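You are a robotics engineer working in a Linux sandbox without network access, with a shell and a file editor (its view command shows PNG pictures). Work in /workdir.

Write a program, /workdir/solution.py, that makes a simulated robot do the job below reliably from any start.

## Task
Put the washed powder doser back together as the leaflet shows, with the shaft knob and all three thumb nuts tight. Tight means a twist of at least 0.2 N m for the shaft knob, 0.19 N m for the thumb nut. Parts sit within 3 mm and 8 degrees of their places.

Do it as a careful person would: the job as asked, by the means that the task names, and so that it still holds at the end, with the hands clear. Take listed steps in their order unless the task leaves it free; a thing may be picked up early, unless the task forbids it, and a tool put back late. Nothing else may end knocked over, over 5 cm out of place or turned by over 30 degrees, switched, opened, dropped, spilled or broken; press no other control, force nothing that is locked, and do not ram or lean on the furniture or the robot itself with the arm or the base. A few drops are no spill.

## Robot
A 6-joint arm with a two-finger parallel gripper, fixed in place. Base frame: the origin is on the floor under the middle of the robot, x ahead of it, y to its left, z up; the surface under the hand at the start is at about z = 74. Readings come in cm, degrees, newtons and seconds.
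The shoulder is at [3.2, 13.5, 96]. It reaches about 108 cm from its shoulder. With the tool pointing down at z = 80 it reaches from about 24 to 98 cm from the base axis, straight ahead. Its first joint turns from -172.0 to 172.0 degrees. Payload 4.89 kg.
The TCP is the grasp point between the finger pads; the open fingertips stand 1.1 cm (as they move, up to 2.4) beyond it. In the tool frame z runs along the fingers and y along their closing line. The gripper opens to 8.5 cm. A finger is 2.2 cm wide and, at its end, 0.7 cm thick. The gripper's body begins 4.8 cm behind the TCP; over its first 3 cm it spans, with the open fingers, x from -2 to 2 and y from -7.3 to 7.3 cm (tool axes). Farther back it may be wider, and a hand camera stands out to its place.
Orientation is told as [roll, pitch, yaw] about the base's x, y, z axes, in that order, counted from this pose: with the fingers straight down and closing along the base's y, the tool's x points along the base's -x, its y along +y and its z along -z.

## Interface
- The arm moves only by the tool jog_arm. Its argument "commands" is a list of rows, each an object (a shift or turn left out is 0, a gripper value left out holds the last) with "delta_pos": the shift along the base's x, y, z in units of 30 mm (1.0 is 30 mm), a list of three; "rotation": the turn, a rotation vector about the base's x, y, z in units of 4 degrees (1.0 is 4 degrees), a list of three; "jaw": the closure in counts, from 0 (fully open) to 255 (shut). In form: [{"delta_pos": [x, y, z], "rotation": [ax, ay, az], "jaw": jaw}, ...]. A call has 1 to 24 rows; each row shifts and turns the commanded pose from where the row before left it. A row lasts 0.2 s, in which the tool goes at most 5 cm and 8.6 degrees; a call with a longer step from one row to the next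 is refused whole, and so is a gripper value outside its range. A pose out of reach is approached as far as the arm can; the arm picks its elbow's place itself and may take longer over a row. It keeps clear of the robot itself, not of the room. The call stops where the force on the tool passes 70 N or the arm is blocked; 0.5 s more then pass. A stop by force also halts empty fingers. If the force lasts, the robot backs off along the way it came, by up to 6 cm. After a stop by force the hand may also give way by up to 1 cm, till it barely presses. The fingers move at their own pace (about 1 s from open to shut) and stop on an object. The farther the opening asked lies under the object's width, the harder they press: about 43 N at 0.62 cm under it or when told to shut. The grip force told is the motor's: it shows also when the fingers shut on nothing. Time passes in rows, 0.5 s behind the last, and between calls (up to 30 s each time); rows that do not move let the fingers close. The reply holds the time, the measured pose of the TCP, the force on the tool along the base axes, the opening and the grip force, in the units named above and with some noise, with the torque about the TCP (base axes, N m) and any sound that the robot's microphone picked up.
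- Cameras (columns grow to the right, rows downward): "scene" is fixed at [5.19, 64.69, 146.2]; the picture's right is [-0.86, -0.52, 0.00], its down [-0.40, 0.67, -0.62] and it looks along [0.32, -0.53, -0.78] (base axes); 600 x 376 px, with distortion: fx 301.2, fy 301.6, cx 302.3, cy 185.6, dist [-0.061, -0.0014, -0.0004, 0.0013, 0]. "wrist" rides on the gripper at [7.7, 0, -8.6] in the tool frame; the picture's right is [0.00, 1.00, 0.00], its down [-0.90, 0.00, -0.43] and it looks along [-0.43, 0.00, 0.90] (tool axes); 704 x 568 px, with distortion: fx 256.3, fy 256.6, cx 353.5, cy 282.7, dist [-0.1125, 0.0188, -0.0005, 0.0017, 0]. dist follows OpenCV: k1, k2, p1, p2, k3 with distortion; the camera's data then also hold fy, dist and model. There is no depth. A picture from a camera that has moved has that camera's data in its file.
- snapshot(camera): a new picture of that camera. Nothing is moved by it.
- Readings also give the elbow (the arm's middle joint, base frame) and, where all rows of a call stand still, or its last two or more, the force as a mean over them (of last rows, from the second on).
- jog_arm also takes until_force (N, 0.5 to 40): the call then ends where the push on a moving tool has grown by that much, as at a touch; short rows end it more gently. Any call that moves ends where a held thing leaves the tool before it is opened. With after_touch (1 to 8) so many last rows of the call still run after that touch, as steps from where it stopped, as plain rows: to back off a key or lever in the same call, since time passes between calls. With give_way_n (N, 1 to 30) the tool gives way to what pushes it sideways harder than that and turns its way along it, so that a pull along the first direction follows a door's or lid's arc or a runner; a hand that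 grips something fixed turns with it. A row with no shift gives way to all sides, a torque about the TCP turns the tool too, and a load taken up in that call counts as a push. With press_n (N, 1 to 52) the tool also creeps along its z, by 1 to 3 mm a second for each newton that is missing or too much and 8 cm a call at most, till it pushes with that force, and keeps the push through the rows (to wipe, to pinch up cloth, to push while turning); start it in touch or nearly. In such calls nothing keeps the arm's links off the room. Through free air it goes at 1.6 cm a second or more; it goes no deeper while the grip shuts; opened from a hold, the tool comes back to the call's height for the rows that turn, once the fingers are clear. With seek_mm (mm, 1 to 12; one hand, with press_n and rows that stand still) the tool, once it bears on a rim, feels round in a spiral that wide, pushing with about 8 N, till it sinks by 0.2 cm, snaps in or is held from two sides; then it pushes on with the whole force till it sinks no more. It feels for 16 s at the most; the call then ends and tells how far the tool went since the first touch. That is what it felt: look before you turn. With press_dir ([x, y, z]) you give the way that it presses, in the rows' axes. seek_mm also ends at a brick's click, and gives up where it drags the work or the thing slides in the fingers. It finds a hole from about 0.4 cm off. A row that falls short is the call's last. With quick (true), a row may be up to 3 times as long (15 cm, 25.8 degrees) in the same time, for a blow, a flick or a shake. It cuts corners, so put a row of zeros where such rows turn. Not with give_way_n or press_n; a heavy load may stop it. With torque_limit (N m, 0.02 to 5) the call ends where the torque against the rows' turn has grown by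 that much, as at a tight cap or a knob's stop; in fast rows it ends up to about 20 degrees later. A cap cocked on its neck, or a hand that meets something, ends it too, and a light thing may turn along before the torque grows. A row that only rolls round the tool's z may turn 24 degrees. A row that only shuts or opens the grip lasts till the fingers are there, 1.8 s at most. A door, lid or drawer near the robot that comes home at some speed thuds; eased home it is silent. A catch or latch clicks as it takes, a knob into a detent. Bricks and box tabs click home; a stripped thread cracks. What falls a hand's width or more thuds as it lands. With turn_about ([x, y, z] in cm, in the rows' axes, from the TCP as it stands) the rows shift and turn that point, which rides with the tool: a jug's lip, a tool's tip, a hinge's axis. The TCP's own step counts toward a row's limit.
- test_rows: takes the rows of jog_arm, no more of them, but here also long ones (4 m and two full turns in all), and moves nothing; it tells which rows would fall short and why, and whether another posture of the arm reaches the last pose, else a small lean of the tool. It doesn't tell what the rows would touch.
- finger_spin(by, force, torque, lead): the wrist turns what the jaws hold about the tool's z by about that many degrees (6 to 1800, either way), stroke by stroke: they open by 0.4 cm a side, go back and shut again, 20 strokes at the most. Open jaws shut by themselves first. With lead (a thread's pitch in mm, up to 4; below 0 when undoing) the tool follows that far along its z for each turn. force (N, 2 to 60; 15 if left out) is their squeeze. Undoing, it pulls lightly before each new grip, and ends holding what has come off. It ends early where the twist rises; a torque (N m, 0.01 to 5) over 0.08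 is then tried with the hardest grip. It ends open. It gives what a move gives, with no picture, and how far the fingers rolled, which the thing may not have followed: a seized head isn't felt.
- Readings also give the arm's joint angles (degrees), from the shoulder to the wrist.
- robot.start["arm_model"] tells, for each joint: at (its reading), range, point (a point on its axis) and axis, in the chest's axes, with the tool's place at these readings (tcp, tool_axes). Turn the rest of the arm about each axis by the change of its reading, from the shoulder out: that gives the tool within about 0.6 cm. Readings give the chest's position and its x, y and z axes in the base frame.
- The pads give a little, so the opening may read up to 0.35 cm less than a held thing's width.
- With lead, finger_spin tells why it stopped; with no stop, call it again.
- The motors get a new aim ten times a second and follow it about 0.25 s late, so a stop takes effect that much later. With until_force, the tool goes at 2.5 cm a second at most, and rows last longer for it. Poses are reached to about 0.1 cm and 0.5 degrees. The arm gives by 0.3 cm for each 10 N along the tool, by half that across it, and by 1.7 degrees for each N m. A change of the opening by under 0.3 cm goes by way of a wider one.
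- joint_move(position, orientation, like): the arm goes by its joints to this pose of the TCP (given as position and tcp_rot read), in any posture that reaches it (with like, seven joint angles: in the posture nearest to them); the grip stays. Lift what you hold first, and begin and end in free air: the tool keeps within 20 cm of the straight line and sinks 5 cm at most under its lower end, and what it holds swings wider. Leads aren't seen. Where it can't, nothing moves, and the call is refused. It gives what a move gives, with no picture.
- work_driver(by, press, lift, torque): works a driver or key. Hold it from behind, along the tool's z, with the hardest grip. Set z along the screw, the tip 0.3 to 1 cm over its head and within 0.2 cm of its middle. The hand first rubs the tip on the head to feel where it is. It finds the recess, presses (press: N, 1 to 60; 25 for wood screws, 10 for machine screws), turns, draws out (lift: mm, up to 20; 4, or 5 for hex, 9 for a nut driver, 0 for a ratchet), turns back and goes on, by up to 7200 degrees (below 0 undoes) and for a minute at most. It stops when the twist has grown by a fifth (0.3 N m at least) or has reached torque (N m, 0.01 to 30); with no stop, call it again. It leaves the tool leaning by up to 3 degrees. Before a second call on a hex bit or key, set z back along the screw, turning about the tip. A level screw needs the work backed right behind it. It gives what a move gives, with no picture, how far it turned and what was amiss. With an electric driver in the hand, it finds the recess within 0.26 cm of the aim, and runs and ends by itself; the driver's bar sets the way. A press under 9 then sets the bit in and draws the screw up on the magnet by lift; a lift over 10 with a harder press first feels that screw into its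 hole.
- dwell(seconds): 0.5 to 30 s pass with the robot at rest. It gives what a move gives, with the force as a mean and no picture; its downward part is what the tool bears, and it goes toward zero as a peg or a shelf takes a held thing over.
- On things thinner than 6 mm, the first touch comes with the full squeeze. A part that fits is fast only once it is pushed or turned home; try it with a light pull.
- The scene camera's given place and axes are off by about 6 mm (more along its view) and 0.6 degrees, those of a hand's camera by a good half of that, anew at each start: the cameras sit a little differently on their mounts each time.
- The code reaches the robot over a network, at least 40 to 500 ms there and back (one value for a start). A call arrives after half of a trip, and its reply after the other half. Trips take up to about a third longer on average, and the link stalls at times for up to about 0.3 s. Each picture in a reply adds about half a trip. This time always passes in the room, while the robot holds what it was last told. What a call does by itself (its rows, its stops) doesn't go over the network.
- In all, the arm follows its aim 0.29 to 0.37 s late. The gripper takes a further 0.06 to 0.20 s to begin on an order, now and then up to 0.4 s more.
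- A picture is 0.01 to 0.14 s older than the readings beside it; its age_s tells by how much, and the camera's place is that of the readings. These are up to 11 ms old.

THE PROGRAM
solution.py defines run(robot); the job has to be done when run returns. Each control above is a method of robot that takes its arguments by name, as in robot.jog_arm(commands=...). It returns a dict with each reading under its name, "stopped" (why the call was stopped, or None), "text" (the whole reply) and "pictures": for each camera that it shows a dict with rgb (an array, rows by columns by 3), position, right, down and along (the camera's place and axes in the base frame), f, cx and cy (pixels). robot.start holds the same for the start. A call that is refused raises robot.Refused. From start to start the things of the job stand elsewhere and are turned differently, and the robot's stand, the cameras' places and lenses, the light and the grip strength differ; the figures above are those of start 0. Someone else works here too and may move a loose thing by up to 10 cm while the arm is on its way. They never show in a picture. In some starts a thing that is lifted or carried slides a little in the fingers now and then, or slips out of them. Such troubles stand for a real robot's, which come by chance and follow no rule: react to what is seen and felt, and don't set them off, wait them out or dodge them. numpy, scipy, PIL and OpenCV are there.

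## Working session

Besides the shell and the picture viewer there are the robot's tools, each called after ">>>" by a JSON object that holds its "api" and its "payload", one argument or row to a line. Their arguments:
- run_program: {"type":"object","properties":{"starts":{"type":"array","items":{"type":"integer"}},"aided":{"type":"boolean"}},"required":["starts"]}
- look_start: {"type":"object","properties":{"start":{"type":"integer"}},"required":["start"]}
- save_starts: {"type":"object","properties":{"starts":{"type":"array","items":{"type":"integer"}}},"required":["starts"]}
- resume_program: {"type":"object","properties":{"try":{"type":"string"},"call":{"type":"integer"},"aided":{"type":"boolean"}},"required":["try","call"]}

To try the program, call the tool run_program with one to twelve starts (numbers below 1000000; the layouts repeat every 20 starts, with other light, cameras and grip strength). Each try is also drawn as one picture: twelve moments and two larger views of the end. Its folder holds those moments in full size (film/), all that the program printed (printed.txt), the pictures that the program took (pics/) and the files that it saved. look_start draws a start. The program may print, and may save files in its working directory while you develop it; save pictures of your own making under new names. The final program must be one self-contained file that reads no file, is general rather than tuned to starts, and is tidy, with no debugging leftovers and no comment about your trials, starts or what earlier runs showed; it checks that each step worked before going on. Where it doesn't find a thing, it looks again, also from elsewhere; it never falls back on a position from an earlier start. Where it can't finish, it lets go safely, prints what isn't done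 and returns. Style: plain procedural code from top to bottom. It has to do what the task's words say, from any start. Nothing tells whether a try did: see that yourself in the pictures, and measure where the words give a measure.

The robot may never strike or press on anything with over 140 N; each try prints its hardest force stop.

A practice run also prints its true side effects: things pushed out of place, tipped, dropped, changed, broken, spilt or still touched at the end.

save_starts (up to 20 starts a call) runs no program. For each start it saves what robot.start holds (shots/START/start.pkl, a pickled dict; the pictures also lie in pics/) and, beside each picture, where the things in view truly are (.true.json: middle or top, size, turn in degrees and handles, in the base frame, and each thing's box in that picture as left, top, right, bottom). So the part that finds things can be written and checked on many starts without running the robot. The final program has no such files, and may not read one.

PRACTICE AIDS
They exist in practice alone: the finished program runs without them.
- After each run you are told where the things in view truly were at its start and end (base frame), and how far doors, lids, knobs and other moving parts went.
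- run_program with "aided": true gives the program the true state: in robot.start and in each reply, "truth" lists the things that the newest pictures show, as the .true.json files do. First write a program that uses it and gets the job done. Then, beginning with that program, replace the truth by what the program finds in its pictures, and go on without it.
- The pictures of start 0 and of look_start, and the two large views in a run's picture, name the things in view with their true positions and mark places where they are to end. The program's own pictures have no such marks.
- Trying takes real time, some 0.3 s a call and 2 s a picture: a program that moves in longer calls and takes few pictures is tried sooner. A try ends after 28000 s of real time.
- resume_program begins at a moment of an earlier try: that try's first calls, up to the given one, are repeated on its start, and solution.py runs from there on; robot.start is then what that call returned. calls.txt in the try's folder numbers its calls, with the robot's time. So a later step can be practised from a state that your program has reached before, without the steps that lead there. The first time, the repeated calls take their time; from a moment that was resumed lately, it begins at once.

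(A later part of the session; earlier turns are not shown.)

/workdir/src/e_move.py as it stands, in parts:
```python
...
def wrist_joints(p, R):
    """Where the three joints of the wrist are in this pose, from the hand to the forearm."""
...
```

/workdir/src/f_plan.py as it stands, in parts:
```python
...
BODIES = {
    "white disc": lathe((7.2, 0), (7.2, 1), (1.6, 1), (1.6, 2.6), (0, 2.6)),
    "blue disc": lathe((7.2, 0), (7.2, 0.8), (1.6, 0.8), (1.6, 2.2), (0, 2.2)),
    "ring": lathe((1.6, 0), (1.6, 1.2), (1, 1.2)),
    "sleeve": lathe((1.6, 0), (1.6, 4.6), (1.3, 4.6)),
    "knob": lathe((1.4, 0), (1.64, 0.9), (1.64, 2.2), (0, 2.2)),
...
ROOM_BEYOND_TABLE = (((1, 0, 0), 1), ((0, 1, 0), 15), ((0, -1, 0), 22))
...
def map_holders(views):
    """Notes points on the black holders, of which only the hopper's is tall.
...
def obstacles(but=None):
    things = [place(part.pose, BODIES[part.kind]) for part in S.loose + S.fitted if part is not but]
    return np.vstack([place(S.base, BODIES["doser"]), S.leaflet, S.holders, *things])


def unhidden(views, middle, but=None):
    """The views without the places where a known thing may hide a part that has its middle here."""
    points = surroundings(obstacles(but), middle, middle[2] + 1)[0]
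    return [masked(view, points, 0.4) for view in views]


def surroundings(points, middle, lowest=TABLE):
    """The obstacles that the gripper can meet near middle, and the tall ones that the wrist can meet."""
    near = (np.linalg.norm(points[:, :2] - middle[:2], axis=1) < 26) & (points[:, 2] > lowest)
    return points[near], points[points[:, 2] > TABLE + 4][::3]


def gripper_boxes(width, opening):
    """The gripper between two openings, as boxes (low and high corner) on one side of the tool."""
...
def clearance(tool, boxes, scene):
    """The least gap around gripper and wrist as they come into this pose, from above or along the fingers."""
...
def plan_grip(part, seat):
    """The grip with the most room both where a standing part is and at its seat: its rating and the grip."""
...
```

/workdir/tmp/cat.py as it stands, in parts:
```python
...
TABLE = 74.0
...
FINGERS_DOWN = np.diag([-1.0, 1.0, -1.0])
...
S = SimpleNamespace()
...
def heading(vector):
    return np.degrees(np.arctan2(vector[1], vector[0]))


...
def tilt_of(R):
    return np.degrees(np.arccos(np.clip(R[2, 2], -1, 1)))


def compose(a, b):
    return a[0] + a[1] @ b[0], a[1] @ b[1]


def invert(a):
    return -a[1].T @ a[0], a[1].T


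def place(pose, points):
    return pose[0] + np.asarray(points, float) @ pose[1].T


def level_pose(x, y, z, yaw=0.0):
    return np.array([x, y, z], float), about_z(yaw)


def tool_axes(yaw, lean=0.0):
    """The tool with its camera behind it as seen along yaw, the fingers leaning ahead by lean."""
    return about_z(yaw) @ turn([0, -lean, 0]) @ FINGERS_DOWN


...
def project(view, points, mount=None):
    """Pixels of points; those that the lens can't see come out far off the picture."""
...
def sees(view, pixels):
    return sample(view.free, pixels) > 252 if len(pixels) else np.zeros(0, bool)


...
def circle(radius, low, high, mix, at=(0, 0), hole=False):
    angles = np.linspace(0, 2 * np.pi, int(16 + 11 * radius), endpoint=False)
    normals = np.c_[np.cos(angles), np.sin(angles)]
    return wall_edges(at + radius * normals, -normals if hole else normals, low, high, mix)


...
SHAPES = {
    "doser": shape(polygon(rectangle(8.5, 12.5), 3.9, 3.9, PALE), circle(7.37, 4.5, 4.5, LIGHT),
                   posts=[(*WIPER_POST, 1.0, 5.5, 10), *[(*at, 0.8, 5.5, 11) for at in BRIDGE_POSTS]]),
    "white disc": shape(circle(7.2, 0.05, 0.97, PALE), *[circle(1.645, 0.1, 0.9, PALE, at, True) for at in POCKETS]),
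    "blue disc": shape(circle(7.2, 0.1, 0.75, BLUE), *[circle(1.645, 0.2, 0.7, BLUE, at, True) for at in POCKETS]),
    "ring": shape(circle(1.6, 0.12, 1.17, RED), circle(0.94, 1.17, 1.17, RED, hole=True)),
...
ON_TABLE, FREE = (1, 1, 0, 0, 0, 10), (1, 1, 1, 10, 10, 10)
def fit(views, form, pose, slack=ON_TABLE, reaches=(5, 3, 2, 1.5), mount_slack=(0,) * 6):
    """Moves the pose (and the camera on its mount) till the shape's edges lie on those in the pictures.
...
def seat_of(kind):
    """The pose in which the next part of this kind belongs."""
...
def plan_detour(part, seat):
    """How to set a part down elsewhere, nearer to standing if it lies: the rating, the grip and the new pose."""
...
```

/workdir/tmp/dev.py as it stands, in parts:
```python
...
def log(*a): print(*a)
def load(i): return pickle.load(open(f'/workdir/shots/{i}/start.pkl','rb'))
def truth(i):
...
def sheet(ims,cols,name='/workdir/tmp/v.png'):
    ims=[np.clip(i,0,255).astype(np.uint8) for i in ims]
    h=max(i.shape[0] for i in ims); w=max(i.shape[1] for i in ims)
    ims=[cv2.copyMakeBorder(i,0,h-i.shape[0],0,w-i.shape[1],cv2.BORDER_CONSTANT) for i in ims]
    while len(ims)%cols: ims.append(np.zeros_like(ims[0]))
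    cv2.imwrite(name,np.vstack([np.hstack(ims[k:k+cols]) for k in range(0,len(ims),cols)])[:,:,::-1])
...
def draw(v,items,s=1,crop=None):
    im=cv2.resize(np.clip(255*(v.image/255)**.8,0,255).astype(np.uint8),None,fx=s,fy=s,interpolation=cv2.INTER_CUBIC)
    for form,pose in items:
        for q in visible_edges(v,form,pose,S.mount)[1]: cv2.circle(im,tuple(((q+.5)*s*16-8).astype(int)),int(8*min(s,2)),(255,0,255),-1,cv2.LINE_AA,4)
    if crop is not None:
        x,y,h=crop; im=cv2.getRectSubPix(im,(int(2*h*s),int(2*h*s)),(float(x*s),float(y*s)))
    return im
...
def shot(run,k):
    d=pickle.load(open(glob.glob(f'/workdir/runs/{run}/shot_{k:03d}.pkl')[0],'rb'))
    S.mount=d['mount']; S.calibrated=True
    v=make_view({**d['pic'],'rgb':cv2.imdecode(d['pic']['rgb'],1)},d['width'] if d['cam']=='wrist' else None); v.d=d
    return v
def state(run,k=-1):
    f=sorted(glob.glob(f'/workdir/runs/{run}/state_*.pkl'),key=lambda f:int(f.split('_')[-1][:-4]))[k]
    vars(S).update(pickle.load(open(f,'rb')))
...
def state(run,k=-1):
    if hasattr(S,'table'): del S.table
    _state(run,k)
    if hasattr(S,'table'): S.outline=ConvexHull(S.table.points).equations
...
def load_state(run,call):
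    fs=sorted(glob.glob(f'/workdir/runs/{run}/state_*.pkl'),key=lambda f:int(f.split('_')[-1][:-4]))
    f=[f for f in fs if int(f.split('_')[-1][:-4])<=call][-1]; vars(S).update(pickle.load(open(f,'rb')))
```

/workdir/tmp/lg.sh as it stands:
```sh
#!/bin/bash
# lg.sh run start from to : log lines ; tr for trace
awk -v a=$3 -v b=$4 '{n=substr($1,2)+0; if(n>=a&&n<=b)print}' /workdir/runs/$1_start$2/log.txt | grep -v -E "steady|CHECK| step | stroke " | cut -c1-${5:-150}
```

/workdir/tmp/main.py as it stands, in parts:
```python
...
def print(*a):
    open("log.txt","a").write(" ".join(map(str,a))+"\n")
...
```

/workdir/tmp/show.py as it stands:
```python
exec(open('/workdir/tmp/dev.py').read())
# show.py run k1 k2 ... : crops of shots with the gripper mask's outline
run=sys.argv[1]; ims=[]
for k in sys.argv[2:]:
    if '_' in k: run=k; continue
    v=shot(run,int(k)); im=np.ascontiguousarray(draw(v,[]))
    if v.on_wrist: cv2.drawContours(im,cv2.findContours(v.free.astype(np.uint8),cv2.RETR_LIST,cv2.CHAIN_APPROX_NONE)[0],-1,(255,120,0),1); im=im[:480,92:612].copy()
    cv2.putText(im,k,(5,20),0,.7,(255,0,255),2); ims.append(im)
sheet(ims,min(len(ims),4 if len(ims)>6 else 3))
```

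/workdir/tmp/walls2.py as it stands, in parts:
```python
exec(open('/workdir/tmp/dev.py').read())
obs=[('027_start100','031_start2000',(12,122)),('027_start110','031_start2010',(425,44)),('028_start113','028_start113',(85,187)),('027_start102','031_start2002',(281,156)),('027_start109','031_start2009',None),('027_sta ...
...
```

View /workdir/runs/032_start0/film.png

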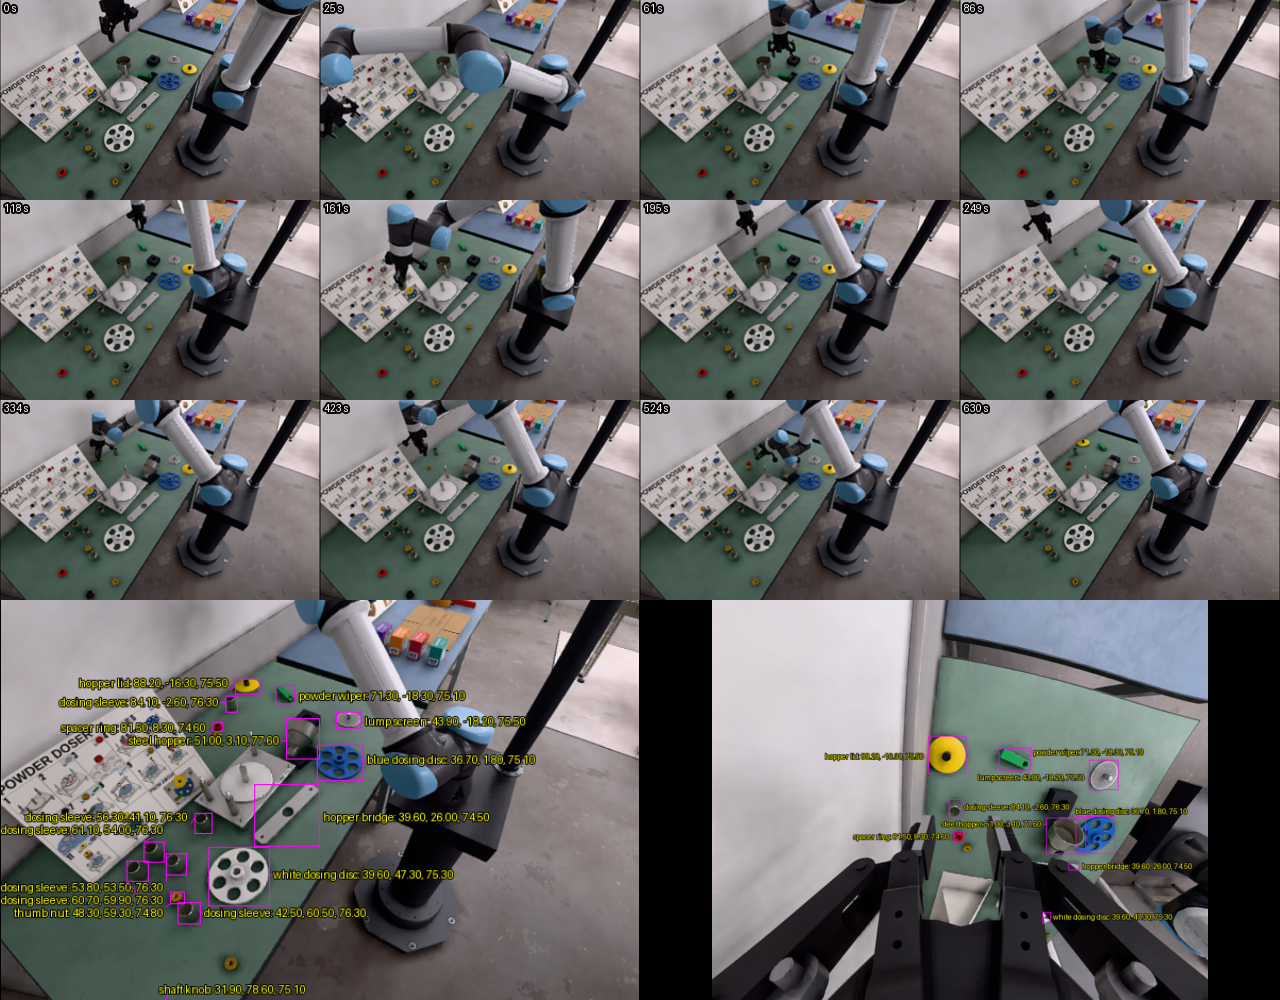

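```bash
cd /workdir && grep -n "blocked" runs/032_start8/trace.txt | cut -c1-420; grep -v "steady\|remeasure\|recognise" runs/032_start8/log.txt | cut -c1-170 | grep -B3 -A3 HITCH; tmp/lg.sh 032 4 216 280; python3 tmp/show.py 032_start4 73 74 75 76 77 90 && cp tmp/v.png tmp/w4.png
```

```text
123:123 jog_arm 11 {} time_s: 307.3 | position: [59.51, -65.39, 82.82] | tcp_rot: [-0.4, -44.8, -50.1] | ft_force: [0.0, -1.1, 0.0] | wrist_torque: [0.0, 0.04, 0.01] | width: 3.09 | finger_force: 30.3 | joint angles: [-62.1, 51.3, 0.0, 87.6, 183.1, 82.0, -8.6] | elbow: [21.94, -29.05, 122.52] | joints allow a turn about the tool's z of: [180.0, -160.0] | the forearm leant on something, up to 48 N | chest position: [0
[29 t51 p14] missed {}
[29 t51 p14] CHECKPOINT 0
[29 t51 p14] take sleeve [ 66.4 -14.6  74. ] tilt 0 grip [ 0.   -0.    5.64] 3.2 lean 0
[34 t70 p16] HITCH in toss sleeve it isn't where it was
[48 t109 p22] missed {}
[48 t109 p22] NOW sleeve [ 74.26 -14.61  76.3 ] tilt 0 {'centre': [74.3, -14.5, 76.3], 'size': [3.2, 3.2, 4.6], 'tilt': 0}
[48 t109 p22] RESULT sleeve standing 0
--
[117 t293 p42] down [ 0.16  0.12 -0.03] [ 0.2  1.  -0.4]
[119 t296 p42] shut 3.09 29.4 [ 0.15  0.12 -0.01] [-0.1  0.   0.3]
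[120 t296 p43] grip [ 0.06 -0.   -0.02] [-0.   0.3 -0. ]
[123 t307 p43] HITCH in toss ring the move ended early (stopped in row 10: the arm was blocked (forearm on something outside); the commanded pose is now the measured one)
[127 t320 p43] laid ring [ 18. -75.  74.] tilt 0 [-0.07  0.01 -0.03] 3.09
[142 t359 p49] missed {}
[142 t359 p49] NOW ring [ 17.95 -75.05  74.6 ] tilt 0 {'centre': [18.0, -75.0, 74.6], 'size': [3.2, 3.0, 1.2], 'tilt': 0}
[216 t494 p72] recognise sleeve [ 88.8 -14.5  76.2] -> [ 88.8 -14.5  76.2] tilt 179 0.83
[216 t494 p72] missed {}
[216 t494 p72] NOW sleeve [ 88.83 -14.45  76.3 ] tilt 0 {'centre': [88.8, -14.5, 76.3], 'size': [3.2, 3.2, 4.6], 'tilt': 0}
[216 t494 p72] RESULT sleeve standing 0
[216 t494 p72] take nut [51.6 34.3 74. ] tilt 0 grip [0.   0.   2.85] 2.4 lean 0
[220 t505 p73] remeasure nut [ 0.04 -0.01  0.  ] [ 0.  0. -0.] 0.79
[222 t506 p74] remeasure nut [0. 0. 0.] [ 0.  0. -0.] 0.0
[222 t506 p74] HITCH in toss nut it isn't where it was
[229 t521 p77] recognise nut [63.2 47.1 77.8] -> [63.5 46.9 78.2] tilt 82 0.04
[229 t521 p77] recognise nut [54.4 64.7 74.8] -> [54.2 64.8 75.2] tilt 50 0.0
[229 t521 p77] missed {'nut': 1}
[247 t554 p86] recognise nut [82.4  0.6 74.8] -> [82.2  1.1 74.8] tilt 176 0.09
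[247 t554 p86] recognise nut [81.2 80.6 74.8] -> [82.5 79.7 74.7] tilt 178 0.13
[247 t554 p86] recognise nut [44.8 54.6 79.3] -> [45.  54.9 79.7] tilt 42 0.15
[247 t554 p86] recognise nut [54.4 62.6 77.8] -> [54.1 62.  78.5] tilt 98 0.08
[247 t554 p86] recognise nut [80.  -1.8 79.3] -> [80.2 -2.5 78.6] tilt 61 0.08
[247 t554 p86] missed {'nut': 1}
[253 t578 p89] comb nut 0.16 [43.9 11.2 75.1] 98
[260 t623 p92] comb nut 0.38 [59.4 33.8 75.4] 104
[276 t677 p100] recognise nut [79.6  0.2 81.3] -> [80.4  0.5 81.6] tilt 41 0.08
[276 t677 p100] recognise nut [84.8 -0.6 74.8] -> [84.8 -0.6 74.8] tilt 0 0.0
[276 t677 p100] recognise nut [88.4 -1.8 76.3] -> [88.4 -1.8 76.3] tilt 0 -0.29
[276 t677 p100] recognise nut [63.6 46.2 77.8] -> [62.5 46.5 79. ] tilt 100 0.07
[276 t677 p100] recognise nut [82.8  1.8 76.3] -> [82.8  1.8 76.3] tilt 0 -0.29
[276 t677 p100] recognise nut [82.4 -2.6 81.3] -> [82.1 -2.  80.9] tilt 94 0.04
[276 t677 p100] missed {'nut': 1}
[276 t677 p100] RESULT nut lost
[276 t677 p100] take knob [47.6 60.  74. ] tilt 0 grip [0.   0.   3.22] 3.4 lean 0
[279 t690 p101] remeasure knob [ 0.06 -0.01  0.  ] [ 0.   0.  -1.4] 0.83
```

View /workdir/tmp/w4.png

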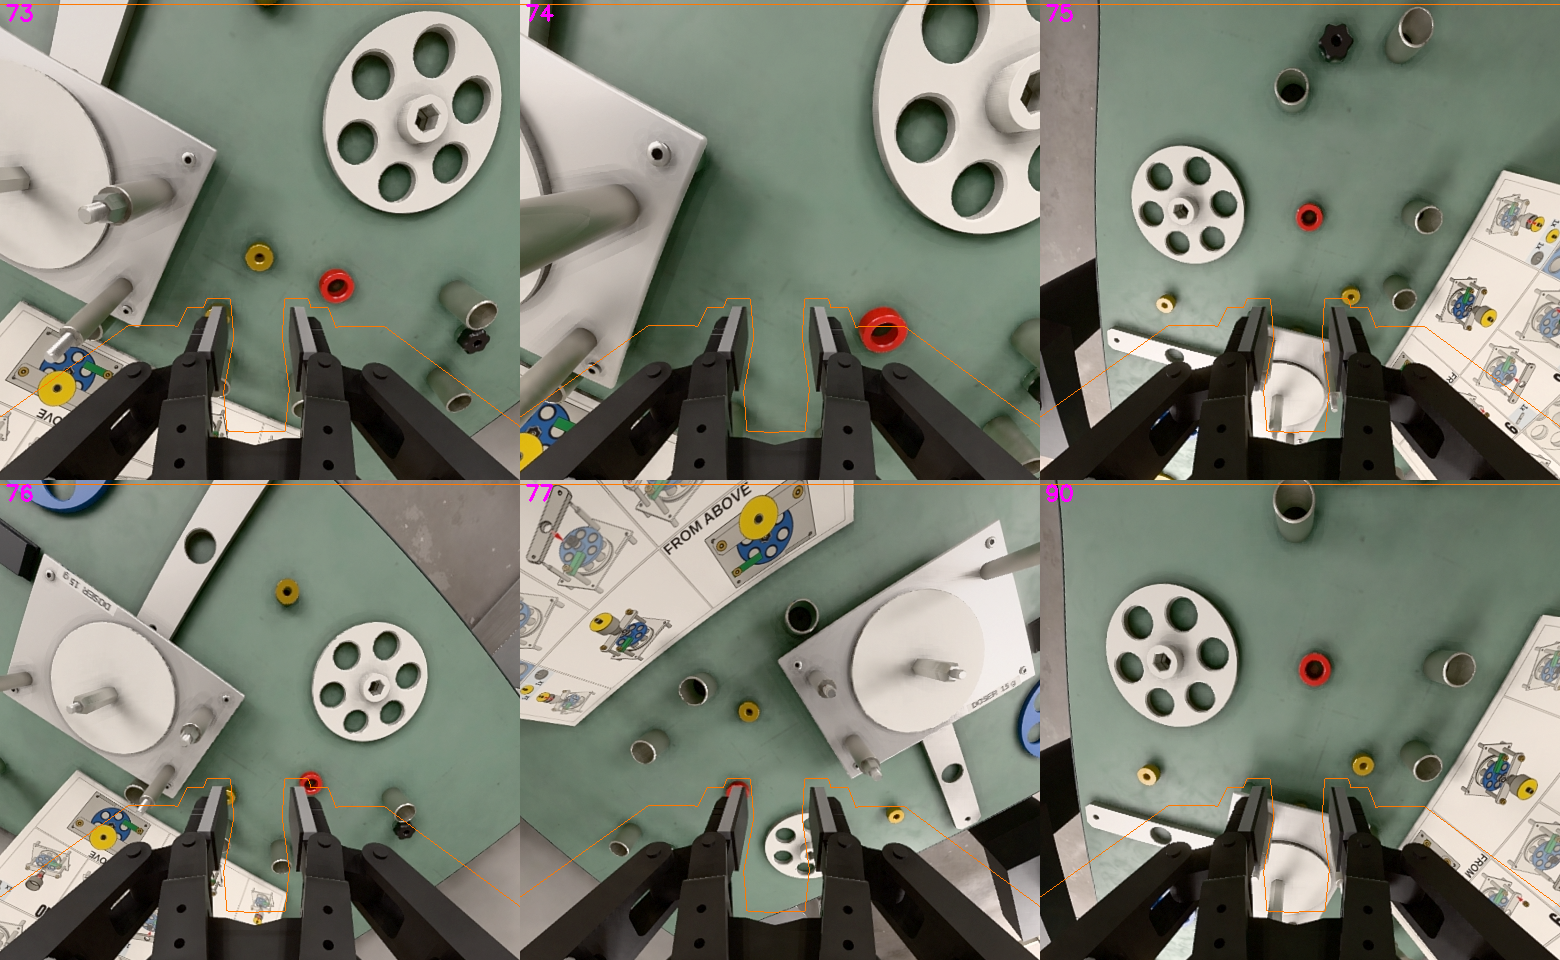

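```bash
cd /workdir && grep -H "isn't where it was" runs/*/log.txt | sed 's/runs\///; s/\/log.txt//' | cut -c1-120; grep -H "isn't where" runs/031*/printed.txt; cat > tmp/q.py <<'E'
exec(open('/workdir/tmp/dev.py').read())
run='032_start4'; state(run,0); ims=[]
for k in range(75,150):
    v=shot(run,k); p=np.array([52,25.5,74.8]); q=project(v,p[None])
    d=v.origin-p
    if sees(v,q)[0] and d[1]/d[2]>0.55:
        im=np.ascontiguousarray(draw(v,[],3,(q[0,0],q[0,1],60))); cv2.putText(im,f'{k} {d.round(0)}',(5,20),0,.6,(255,0,255),2); ims.append(im)
print(len(ims)); sheet(ims[:8],4,'/workdir/tmp/w5.png')
E
python3 tmp/q.py
```

```text
013_start10:[216 t607 p78] HITCH it isn't where it was
013_start16:[299 t788 p104] HITCH it isn't where it was
014_start13:[91 t220 p31] HITCH sleeve it isn't where it was [69.1 -4.  83.5] 4.05
014_start7:[290 t702 p73] HITCH nut it isn't where it was [43.8 -8.9 80.6] 3.35
015_start10:[34 t103 p16] HITCH in toss sleeve it isn't where it was
016_start7:[72 t212 p26] HITCH sleeve it isn't where it was [ 70.5 -25.3  83.6] 4.06
017_start0:[286 t590 p72] HITCH nut it isn't where it was [30.  35.1 80.4] 3.28
017_start18:[90 t269 p30] HITCH sleeve it isn't where it was [ 70.6 -52.2  90.8] 4.06
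017_start6:[128 t272 p41] HITCH sleeve it isn't where it was [81.6 -5.3 83.5] 4.08
017_start9:[72 t192 p26] HITCH sleeve it isn't where it was [ 61.7 -25.5  83.6] 4.06
018_start34:[131 t313 p42] HITCH sleeve it isn't where it was [72.6 -8.6 83.4] 4.14
020_start24:[34 t96 p16] HITCH white disc it isn't where it was [35.8 39.2 81.5] 4.05
021_start10:[34 t98 p16] HITCH white disc it isn't where it was [58.5  7.5 81.5] 4.12
021_start19:[730 t1806 p217] HITCH wiper it isn't where it was [ 74.3 -13.5  79.6] 3.14
021_start5:[314 t773 p113] HITCH sleeve it isn't where it was [56.8 -0.8 83.4] 4.06
024_start11:[65 t190 p25] HITCH in toss lid it isn't where it was
025_start12:[35 t94 p16] HITCH in toss screen it isn't where it was
026_start0:[94 t236 p33] HITCH in toss screen it isn't where it was
026_start8:[103 t295 p35] HITCH screen it isn't where it was [ 12.2 -43.2  85.6] 2.28
026_start8:[144 t419 p50] HITCH screen it isn't where it was [ 16.6 -39.8  84.7] 1.96
026_start8:[166 t491 p59] HITCH screen it isn't where it was [ 18.9 -42.5  84.8] 1.96
026_start8:[191 t575 p68] HITCH screen it isn't where it was [ 20.4 -44.6  85. ] 2.79
026_start8:[214 t648 p77] HITCH screen it isn't where it was [ 21.2 -47.1  85. ] 3.96
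027_start100:[72 t179 p26] HITCH sleeve it isn't where it was [56.2 41.2 83.4] 4.06
027_start102:[121 t296 p38] HITCH sleeve it isn't where it was [ 93.8 -19.8  83.3] 4.08
027_start103:[72 t168 p26] HITCH sleeve it isn't where it was [ 77.8 -19.6  83.6] 4.04
027_start104:[125 t260 p41] HITCH sleeve it isn't where it was [65.2 53.  83.6] 4.05
027_start105:[111 t231 p37] HITCH sleeve it isn't where it was [ 87.1 -13.7  83.5] 4.13
027_start108:[396 t1020 p111] HITCH wiper it isn't where it was [ 26.2 -37.9  88.5] 3.04
027_start110:[129 t263 p42] HITCH sleeve it isn't where it was [92.2  1.8 83.5] 4.04
027_start111:[34 t86 p16] HITCH white disc it isn't where it was [53.8 -3.  81.5] 4.06
028_start117:[53 t106 p21] HITCH ring it isn't where it was [79.  13.7 79.8] 4.05
028_start119:[333 t650 p82] HITCH nut it isn't where it was [45.6 -3.  80.5] 3.33
029_start1208:[34 t74 p16] HITCH white disc it isn't where it was [49.7 -7.1 81.5] 4.1
029_start1212:[78 t197 p27] HITCH ring it isn't where it was [72.5 50.6 80.1] 4.11
030_start101:[34 t61 p16] HITCH white disc it isn't where it was [61.8 -1.5 81.6] 4.11
030_start109:[362 t694 p89] HITCH bridge it isn't where it was [ 40.  -17.8  79.8] 1.85
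032_start0:[194 t449 p64] HITCH in toss knob it isn't where it was
032_start4:[222 t506 p74] HITCH in toss nut it isn't where it was
032_start8:[34 t70 p16] HITCH in toss sleeve it isn't where it was
runs/031_start2001/printed.txt:sleeve: it isn't where it was
runs/031_start2004/printed.txt:sleeve: it isn't where it was
runs/031_start2009/printed.txt:sleeve: it isn't where it was
8
```

View /workdir/tmp/w5.png

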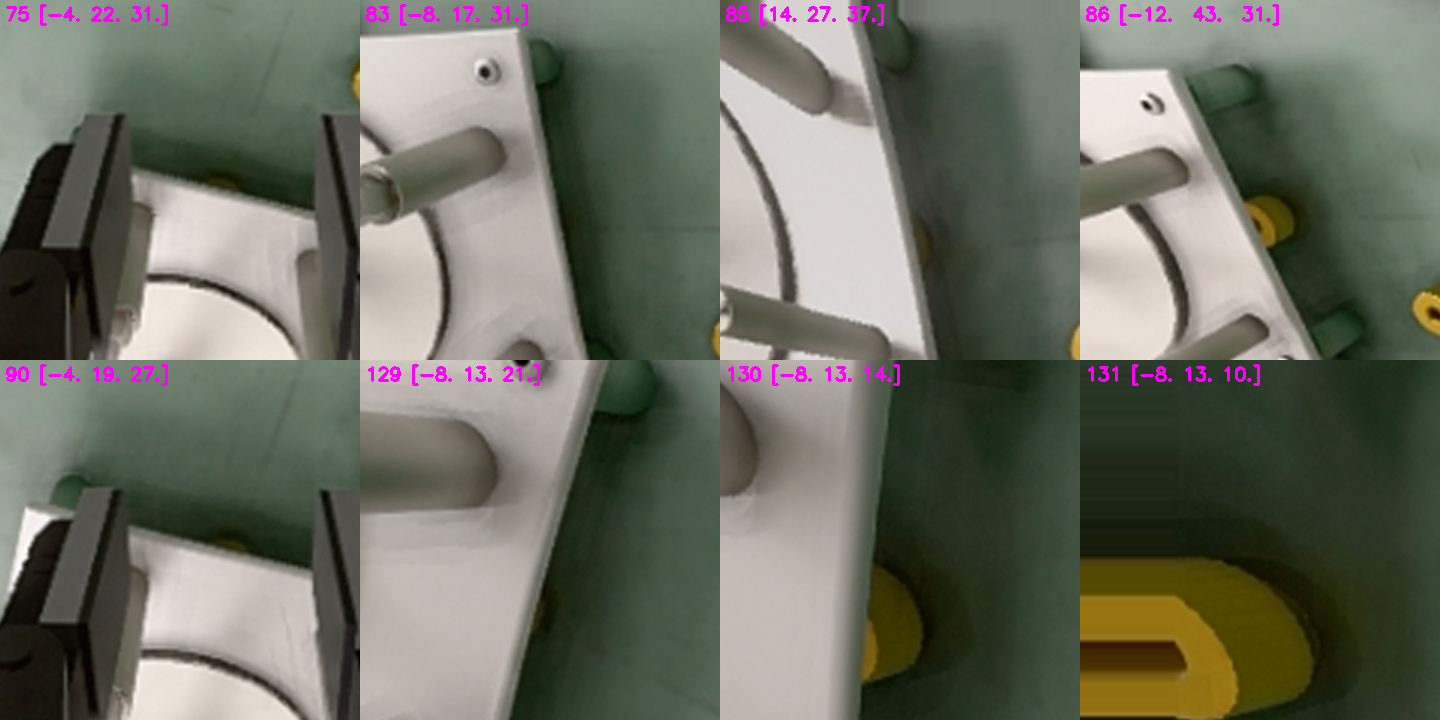

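```bash
cd /workdir && grep -c "leant\|was blocked" runs/*/trace.txt | grep -v ":0"; cat > tmp/q.py <<'E'
exec(open('/workdir/tmp/dev.py').read())
run='032_start4'; state(run,0)
views=[shot(run,k) for k in (86,131,130,90,75)]
m=np.array([52.5,25.7,74.8])
r=fit(unhidden(views,m),SHAPES['nut'],level_pose(*m[:2],TABLE),ON_TABLE,(12,8,5,3,2)); print(place(invert(S.base),r[0][0]),r[2:])
# plate thickness
v=shot(run,130); im=np.ascontiguousarray(draw(v,[],2))
for z,c in ((3.9,(255,0,0)),(3.5,(0,255,0)),(3.1,(0,0,255))):
    for q in project(v,place(S.base,[(u,12.5,z) for u in np.arange(-8,8,.5)])): cv2.circle(im,tuple(map(int,q*2)),1,c,-1)
v=shot(run,131); im2=np.ascontiguousarray(draw(v,[(SHAPES['nut'],r[0])],2))
for z,c in ((3.9,(255,0,0)),(3.5,(0,255,0)),(3.1,(0,0,255))):
    for q in project(v,place(S.base,[(u,12.5,z) for u in np.arange(-8,8,.5)])): cv2.circle(im2,tuple(map(int,q*2)),1,c,-1)
sheet([im[:,:400],im2[:,:400]],2,'/workdir/tmp/w6.png')
# the harness's poses
for run,p,rot in (('032_start8',[59.51,-65.39,82.82],[-0.4,-44.8,-50.1]),):
    state(run,0); R=Rotation.from_euler('xyz',rot,degrees=True).as_matrix()@FINGERS_DOWN
    print('clearance of harness pose',clearance((np.array(p),R),gripper_boxes(0,3),surroundings(obstacles(),np.array(p))))
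state('032_start0',0); p=np.array([82,8.9,79.]); R=tool_axes(heading(p-S.pivot),45)
print('clearance of harness pose',clearance((p,R),gripper_boxes(0,3),surroundings(obstacles(),p)))
state('032_start4',0); S.tried=[]
S.loose=[q for q in S.loose if q.kind not in ('nut','ring','sleeve','white disc','blue disc','knob')]
for d in (-2,-1,0,.5,1,1.5,2):
    part=SimpleNamespace(kind='nut',pose=compose(S.base,level_pose(0.5,12.5-d,0)),slack=ON_TABLE)
    t=time.time(); r,g,p=plan_detour(part,seat_of('nut')); print(d,round(plan_grip(part,seat_of('nut'))[0],2),round(r,2),g and round(tilt_of(g.pose[1]@FINGERS_DOWN)),round(time.time()-t))
E
python3 tmp/q.py
```

```text
runs/022_start11/trace.txt:3
runs/026_start8/trace.txt:6
runs/028_start117/trace.txt:4
runs/032_start8/trace.txt:1
[0.144 9.714 0.   ] (0.9894444346427917, 40)
clearance of harness pose -1.1696742785920717
clearance of harness pose -2.4643718681160545Traceback (most recent call last):
  File "/workdir/tmp/q.py", line 24, in <module>
    t=time.time(); r,g,p=plan_detour(part,seat_of('nut')); print(d,round(plan_grip(part,seat_of('nut'))[0],2),round(r,2),g and round(tilt_of(g.pose[1]@FINGERS_DOWN)),round(time.time()-t))
                         ~~~~~~~~~~~^^^^^^^^^^^^^^^^^^^^^
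  File "/workdir/tmp/cat.py", line 1358, in plan_detour
    for rating, grip in ranked(part, grips, obstacles(part))[:8]:
                        ~~~~~~^^^^^^^^^^^^^^^^^^^^^^^^^^^^^^
  File "/workdir/tmp/cat.py", line 1121, in ranked
    rating = ease(tool, grip, SPARE, scene, 0.75, 4) - grip.cost - 0.0005 * abs(twist(*tool))
             ~~~~^^^^^^^^^^^^^^^^^^^^^^^^^^^^^^^^^^^
  File "/workdir/tmp/cat.py", line 1065, in ease
    if wall_push(*tool).any() or wall_push(*backed(tool, 8)).any():
       ~~~~~~~~~^^^^^^^
  File "/workdir/tmp/cat.py", line 786, in wall_push
    joints, hand, push = wrist_joints(p, R), place((p, R), np.r_[links, camera, load()]), 0 * UP
                                                                                ~~~~^^
TypeError: load() missing 1 required positional argument: 'i'
```

```bash
cd /workdir && sed -i 's/^def load(i)/def load_start(i)/' tmp/dev.py && cat >> tmp/dev.py <<'E'
_state2=state
def state(run,k=-1):
    S.walls=None; _state2(run,k)
    if S.walls is None: S.walls=[(S.base[1]@side,(S.base[1]@side)@S.base[0]+e+room) for (side,room),e in zip(ROOM_BEYOND_TABLE,(38.7,65,62))]
E
for r in 028_start117 022_start11 026_start8; do echo == $r; grep -n "leant\|was blocked" runs/$r/trace.txt | sed 's/| chest position.*chest axes[^|]*//; s/| wrist_torque[^|]*//; s/| joints allow[^|]*//' | cut -c1-420; done; python3 tmp/q.py
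```

```text
== 028_start117
277:277 jog_arm 8 {'until_force': 6} time_s: 565.2 | position: [85.32, -11.18, 76.37] | tcp_rot: [-3.0, 54.5, 139.9] | ft_force: [0.4, 0.3, 0.1] | width: 4.12 | finger_force: 0.0 | joint angles: [-11.7, 60.6, 0.0, 90.6, 203.2, 109.9, -163.0] | elbow: [42.22, -6.78, 116.89] | the forearm leant on something, up to 23 N 
278:278 jog_arm 1 {} time_s: 566.8 | position: [85.35, -11.16, 76.39] | tcp_rot: [-3.0, 54.6, 140.0] | ft_force: [-0.2, 0.4, -0.2] | mean force: [-0.05, 0.07, 0.1] | width: 3.17 | finger_force: 42.7 | joint angles: [-11.7, 60.6, 0.0, 90.6, 203.2, 109.8, -163.0] | elbow: [42.22, -6.78, 116.89] | the forearm leant on something, up to 25 N 
279:279 jog_arm 2 {} time_s: 568.1 | position: [85.35, -11.16, 76.39] | tcp_rot: [-3.0, 54.6, 140.0] | ft_force: [0.1, 0.1, 0.5] | mean force: [0.03, 0.03, -0.01] | width: 3.17 | finger_force: 43.1 | joint angles: [-11.7, 60.6, 0.0, 90.6, 203.2, 109.8, -163.0] | elbow: [42.22, -6.78, 116.89] | the forearm leant on something, up to 25 N 
281:281 jog_arm 7 {'until_force': 15} time_s: 570.6 | position: [85.42, -11.28, 79.74] | tcp_rot: [-3.0, 54.5, 139.9] | ft_force: [-0.1, -0.4, 0.3] | width: 3.17 | finger_force: 43.3 | joint angles: [-11.8, 56.7, 0.0, 91.9, 200.6, 109.8, -163.0] | elbow: [40.97, -6.43, 119.26] | the forearm leant on something, up to 25 N 
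== 022_start11
42:42 jog_arm 24 {} time_s: 113.3 | position: [9.02, -50.9, 103.57] | tcp_rot: [-179.7, 69.0, 120.3] | ft_force: [2.7, 4.7, -19.9] | width: 2.19 | finger_force: 21.6 | joint angles: [-89.3, 61.6, 0.0, 46.4, -5.7, 117.1, 11.4] | elbow: [6.93, -37.45, 116.0] | the forearm leant on something, up to 21 N 
43:43 jog_arm 1 {} time_s: 114.4 | position: [9.0, -50.9, 103.56] | tcp_rot: [-179.7, 69.0, 120.2] | ft_force: [3.2, 5.3, -19.3] | mean force: [3.11, 4.61, -19.63] | width: 2.19 | finger_force: 20.7 | joint angles: [-89.3, 61.7, 0.0, 46.4, -5.7, 117.1, 11.4] | elbow: [6.93, -37.45, 116.0] | the forearm leant on something, up to 20 N 
44:44 jog_arm 7 {} time_s: 116.8 | position: [8.97, -50.88, 92.18] | tcp_rot: [179.8, 67.9, 119.9] | ft_force: [0.4, -0.2, -0.2] | mean force: [0.12, 0.01, -1.15] | width: 2.19 | finger_force: 20.5 | joint angles: [-89.4, 70.2, 0.0, 47.6, 2.8, 117.1, 11.9] | elbow: [7.11, -40.26, 110.47] | the forearm leant on something, up to 20 N 
== 026_start8
78:78 jog_arm 2 {} time_s: 213.5 | position: [15.61, -50.53, 81.28] | tcp_rot: [0.8, 79.9, 4.1] | ft_force: [0.8, 0.0, 0.9] | width: 3.88 | finger_force: 0.0 | joint angles: [-68.9, 45.0, 0.0, 99.4, 84.6, 159.6, -28.7] | elbow: [17.36, -27.87, 126.0] | the wrist leant on something, up to 48 N | stops so far: 1 | stopped in row 2: the arm was blocked (hand on something outside); the commanded pose is now the measured 
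79:79 jog_arm 4 {} time_s: 215.2 | position: [15.53, -50.5, 81.22] | tcp_rot: [1.0, 79.9, 4.3] | ft_force: [0.1, 0.1, 0.7] | mean force: [-0.03, 0.19, -0.22] | width: 3.88 | finger_force: 0.0 | joint angles: [-68.9, 45.1, 0.0, 99.5, 84.6, 159.6, -28.7] | elbow: [17.36, -27.87, 126.0] | the wrist leant on something, up to 9 N | stops so far: 1
80:80 jog_arm 24 {} time_s: 221.1 | position: [12.93, -56.29, 95.93] | tcp_rot: [-13.5, -18.5, -140.0] | ft_force: [0.6, 0.3, 0.5] | width: 3.88 | finger_force: 0.0 | joint angles: [-87.1, 16.4, 0.0, 101.8, 118.2, 112.7, 55.1] | elbow: [7.16, -11.72, 136.52] | the wrist leant on something, up to 8 N | stops so far: 1
289:289 jog_arm 9 {} time_s: 852.6 | position: [18.28, -74.91, 89.06] | tcp_rot: [-2.0, 80.1, 37.0] | ft_force: [-0.5, 0.0, 0.5] | width: 0.02 | finger_force: 24.4 | joint angles: [-74.3, 63.3, 0.0, 78.9, 208.4, 154.8, -157.9] | elbow: [17.09, -36.43, 115.04] | the forearm leant on something, up to 22 N | heard: thud | stops so far: 2 | stopped in row 8: the arm was blocked (forearm on something outside); the command
290:290 jog_arm 4 {} time_s: 854.3 | position: [18.28, -74.92, 89.05] | tcp_rot: [-2.0, 80.1, 37.0] | ft_force: [-0.5, 0.2, -0.1] | mean force: [0.14, 0.14, -0.03] | width: 0.02 | finger_force: 24.0 | joint angles: [-74.3, 63.3, 0.0, 78.9, 208.4, 154.8, -157.9] | elbow: [17.09, -36.43, 115.04] | the forearm leant on something, up to 10 N | stops so far: 2
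291:291 jog_arm 24 {} time_s: 860.2 | position: [12.32, -77.36, 95.78] | tcp_rot: [-6.5, -24.3, -125.6] | ft_force: [-0.3, 0.4, -0.4] | width: 0.02 | finger_force: 24.3 | joint angles: [-89.3, 36.6, 0.0, 76.2, 129.0, 109.5, 35.0] | elbow: [6.97, -25.31, 130.29] | the forearm leant on something, up to 10 N | stops so far: 2
[0.144 9.714 0.   ] (0.9894444346427917, 40)
clearance of harness pose -1.1696742785920717
clearance of harness pose -2.4643718681160545
-2 0.44 0.96 8 3
-1 -1.24 0.18 48 6
0 -inf -inf None 7
0.5 -inf -inf None 8
1 -inf -inf None 8
1.5 -inf -inf None 8
2 -inf -inf None 8
```

View /workdir/tmp/w6.png

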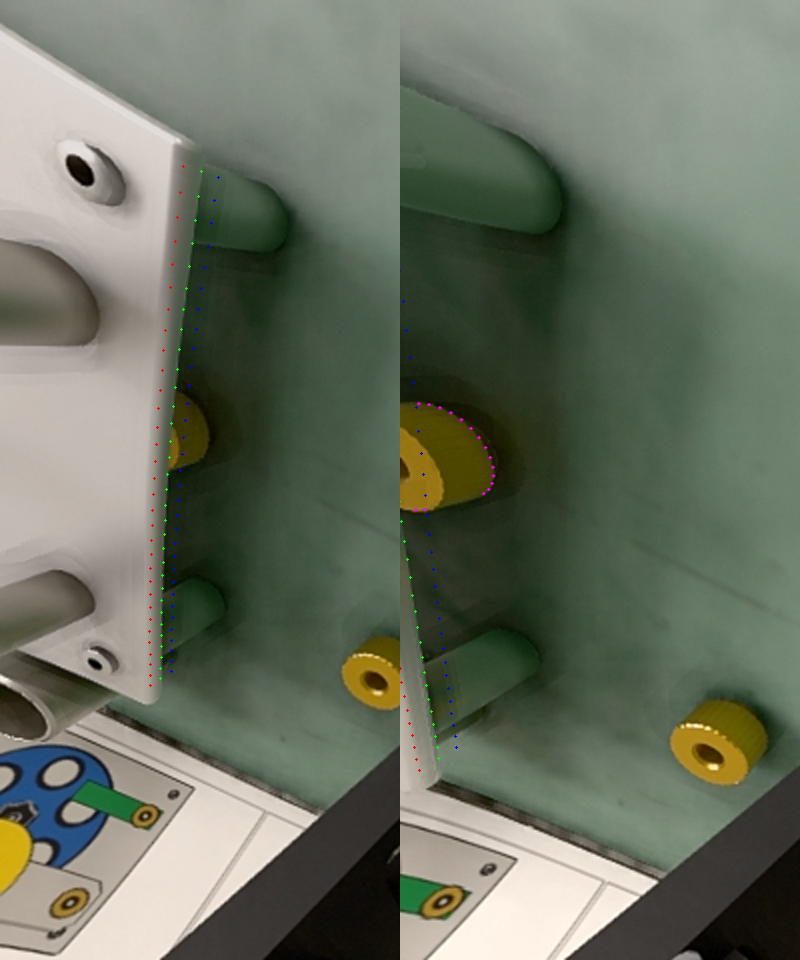

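```bash
cd /workdir && cat > tmp/q.py <<'E'
exec(open('/workdir/tmp/dev.py').read())
import re
st=load_start(0); am=st['arm_model']; print({k:np.array(v).round(2).tolist() for k,v in am.items()})
def parse(line):
    m=re.search(r'position: (\[.*?\]) \| tcp_rot: (\[.*?\])',line)
    p=np.array(eval(m[1])); R=Rotation.from_euler('xyz',eval(m[2]),degrees=True).as_matrix()@FINGERS_DOWN
    return p,R,np.array(eval(re.search(r'elbow: (\[.*?\])',line)[1]))
for run,calls in (('028_start117',(276,277,281)),('022_start11',(42,)),('026_start8',(78,289)),('032_start8',(123,))):
    L=open(f'/workdir/runs/{run}/trace.txt').read().split('\n')
    for c in calls:
        load_state(run,c); p,R,e=parse(L[c-1]); J=wrist_joints(p,R); O=obstacles()
        print(run,c,'tcp',place(invert(S.base),p).round(1),'elbow',place(invert(S.base),e).round(1))
        for j in J:
            d=np.linalg.norm(O-j,axis=1); print('   joint',place(invert(S.base),j).round(1),'nearest',place(invert(S.base),O[d.argmin()]).round(1),d.min().round(1))
        line=np.linspace(J[2],e,40); d=np.linalg.norm(O[None,::3]-line[:,None],axis=2); k=np.unravel_index(d.argmin(),d.shape); print('   forearm',k[0],d.min().round(1),place(invert(S.base),O[::3][k[1]]).round(1))
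E
python3 tmp/q.py; tmp/lg.sh 028 117 255 290 | grep -v recognise
```

```text
[255 t521 p84] shut 3.12 42.8 [-0.11 -0.07  0.01] [-0.4 -0.3 -0.6]
[256 t521 p85] remeasure sleeve [-0.05 -0.12  0.  ] [ 0.  0. -0.] 0.73
[256 t521 p85] grip [-0.1   0.02  0.  ] [-0.  -0.1 -0.4]
[260 t530 p86] in hand [-0.02  0.   -0.03  0.   -0.39  0.04] 0.72 w 3.12
[260 t530 p86] put sleeve 0 0.5 [ 58.17 -28.74  84.22]
[262 t534 p86] lowered True [-0.08  0.07  0.06] [ 0.8 -0.4  0.2] [0.05, -0.06, 0.0]
[265 t539 p87] stack [-0.04 -0.05  4.6 ] -2.41 0.66
[265 t539 p87] seated [-0.1   0.01 -0.02] [ 0.  0. -0.] 0.75
[265 t539 p87] plan sleeve -inf
[265 t539 p87] detour 1.15
[265 t539 p87] take sleeve [ 85.2 -11.   75.7] tilt 90 grip [-0.6   0.22  0.15] 3.2 lean 56
[273 t559 p90] remeasure sleeve [-0.05 -0.03 -0.01] [-0.   1.1  0.4] 0.62
[275 t561 p91] remeasure sleeve [-0.    0.   -0.02] [ 2.4 -1.3 -0.4] 0.82
[277 t565 p91] down [ 0.02 -0.01  0.07] [0.4 0.3 0.1]
[279 t568 p91] shut 3.17 43.1 [0.05 0.01 0.09] [0.1 0.1 0.5]
[280 t568 p92] grip [-0.08  0.03  0.03] [-0.   0.  -0.2]
[284 t581 p92] laid sleeve [81.  -9.  78.6] tilt 180 [ 0.19 -0.16  0.08] 3.17Traceback (most recent call last):
  File "/workdir/tmp/q.py", line 3, in <module>
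    st=load_start(0); am=st['arm_model']; print({k:np.array(v).round(2).tolist() for k,v in am.items()})
                                                   ~~~~~~~~~~~~~~~~~^^^
numpy._core._exceptions._UFuncOutputCastingError: Cannot cast ufunc 'multiply' output from dtype('float64') to dtype('bool') with casting rule 'same_kind'
```

```bash
cd /workdir && sed -i 's/print({k:np.array(v).round(2).tolist() for k,v in am.items()})/print(am)/' tmp/q.py && python3 tmp/q.py
```

```text
{'at': [11.68, -3.09, 0.0, 94.77, 91.72, 90.02, 11.65], 'range': [[-170.0, 170.0], [-95.0, 112.0], [0.0, 0.0], [2.0, 164.0], [-66.0, 273.0], [-170.0, 170.0], [-175.0, 175.0]], 'point': [[6.0, 0.0, 0.0], [3.21, 13.51, 0.0], [3.21, 13.51, 0.0], [3.61, 0.22, 42.44], [41.98, 8.15, 41.29], [39.41, 20.59, 41.29], [49.21, 22.61, 31.3]], 'axis': [[0.0, 0.0, 1.0], [-0.2024, 0.9793, 0.0], [0.0, 0.0, 0.0], [-0.2024, 0.9793, 0.0], [0.2024, -0.9793, 0.0], [-0.9793, -0.2024, -0.0007], [0.0008, -0.0002, -1.0]], 'slides': [False, False, False, False, False, False, False], 'tcp': [49.22, 22.61, 17.09], 'tool_axes': [[-1.0, -0.0005, -0.0008], [-0.0005, 1.0, -0.0002], [0.0008, -0.0002, -1.0]]}
028_start117 276 tcp [ 1.3 27.3  4.5] elbow [-30.9   0.   45.2]
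   joint [-18.1  24.3  18.5] nearest [-12.6  34.8   2.2] 20.2
   joint [-23.3  20.8  10.6] nearest [-28.   18.9   1.6] 10.4
   joint [-15.7   9.8  10.6] nearest [-15.7   9.8   1. ] 9.6
   forearm 0 9.7 [-15.6  10.3   1. ]
028_start117 277 tcp [ 4.2 27.5  2.4] elbow [-29.4   0.1  42.9]
   joint [-15.3  24.5  16.4] nearest [-12.3  34.7   2.2] 17.7
   joint [-20.4  21.2   8.5] nearest [-27.9  18.6   1.6] 10.5
   joint [-13.1  10.    8.5] nearest [-8.5 10.   4. ] 6.5
   forearm 0 6.5 [-8.5 10.   4. ]
028_start117 281 tcp [ 4.3 27.5  5.7] elbow [-30.5  -0.5  45.3]
   joint [-15.2  24.5  19.8] nearest [-4.3 10.3 12.7] 19.3
   joint [-20.3  21.2  11.9] nearest [-27.9  18.6   1.6] 13.1
   joint [-13.   10.   11.9] nearest [-5.  10.2 10.3] 8.2
   forearm 0 8.2 [-5.   9.8 10.3]
022_start11 42 tcp [-16.5 -44.6  29.6] elbow [-27.5 -36.6  42. ]
   joint [  5.3 -50.4  20.9] nearest [  4.  -36.8   1.6] 23.7
   joint [  8.2 -53.2  30.1] nearest [  8.4 -26.1  11.3] 33.0
   joint [ -1.1 -62.8  30.1] nearest [-10.7 -50.3   1. ] 33.0
   forearm 10 31.6 [-13.2 -47.6   3.1]
026_start8 78 tcp [-12.2 -34.6   7.3] elbow [-27.  -17.3  52. ]
   joint [  3.6 -16.8  11.5] nearest [  4.7 -10.8  11.2] 6.1
   joint [ -1.  -14.8  20.2] nearest [  4.5 -10.3  13.2] 10.0
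   joint [ -6.3 -27.   20.2] nearest [ -5.  -18.7   2.6] 19.4
   forearm 0 19.4 [ -5.  -18.7   2.6]
026_start8 289 tcp [  6.9 -49.9  15.1] elbow [-21.1 -23.6  41. ]
   joint [  9.4 -26.2  19.2] nearest [ 14.  -23.3  11.4] 9.6
   joint [  5.9 -24.3  10.1] nearest [ 13.5 -22.   10.1] 7.9
   joint [ -0.6 -35.9  10.1] nearest [ -0.8 -36.    1.6] 8.5
   forearm 0 8.5 [  0.  -36.    1.6]
032_start8 123 tcp [ 29.3 -14.1   8.8] elbow [-22.9 -14.9  48.5]
   joint [ 12.4 -12.4  26. ] nearest [  5.2 -10.   13.2] 14.8
   joint [  5.5 -10.3  19. ] nearest [  5.2 -10.   13.2] 5.8
   joint [  1.6 -23.   19. ] nearest [ 13.3 -21.4  11.4] 14.1
   forearm 0 14.1 [ 13.3 -21.4  11.4]
```

```bash
cd /workdir && ls runs/027_start100 | head -3; cat > tmp/q.py <<'E'
exec(open('/workdir/tmp/dev.py').read())
ims=[]
for d in sorted(glob.glob('/workdir/runs/02[78]_start*')):
    run=d.split('/')[-1]; state(run,0)
    if len(sys.argv)>1:
        views=[shot(run,k) for k in range(1,15)]; state(run,0); S.holders=np.empty((0,3)); map_holders(views)
    im=np.full((300,300,3),255,np.uint8)
    def px(P): L=place(invert(S.base),P); return np.c_[(-L[:,1])*5,(25-L[:,0])*5].astype(int)
    for q in S.loose:
        for x in px(place(q.pose,BODIES[q.kind])): cv2.circle(im,tuple(map(int,x)),0,(0,200,0) if q.kind=='wiper' else (170,170,170),-1)
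    H=S.holders[np.argsort(S.holders[:,2])]
    for x,z in zip(px(H),H[:,2]-TABLE): cv2.circle(im,tuple(map(int,x)),1,(0,0,255) if z<1.3 else (0,160,255) if z<2 else (255,160,0) if z<3 else (255,0,0),-1)
    cv2.putText(im,run[4:],(5,20),0,.6,(0,0,0),1); ims.append(im)
sheet(ims,5,'/workdir/tmp/w7.png')
E
python3 tmp/q.py
```

```text
calls.txt
film.png
log.txt
```

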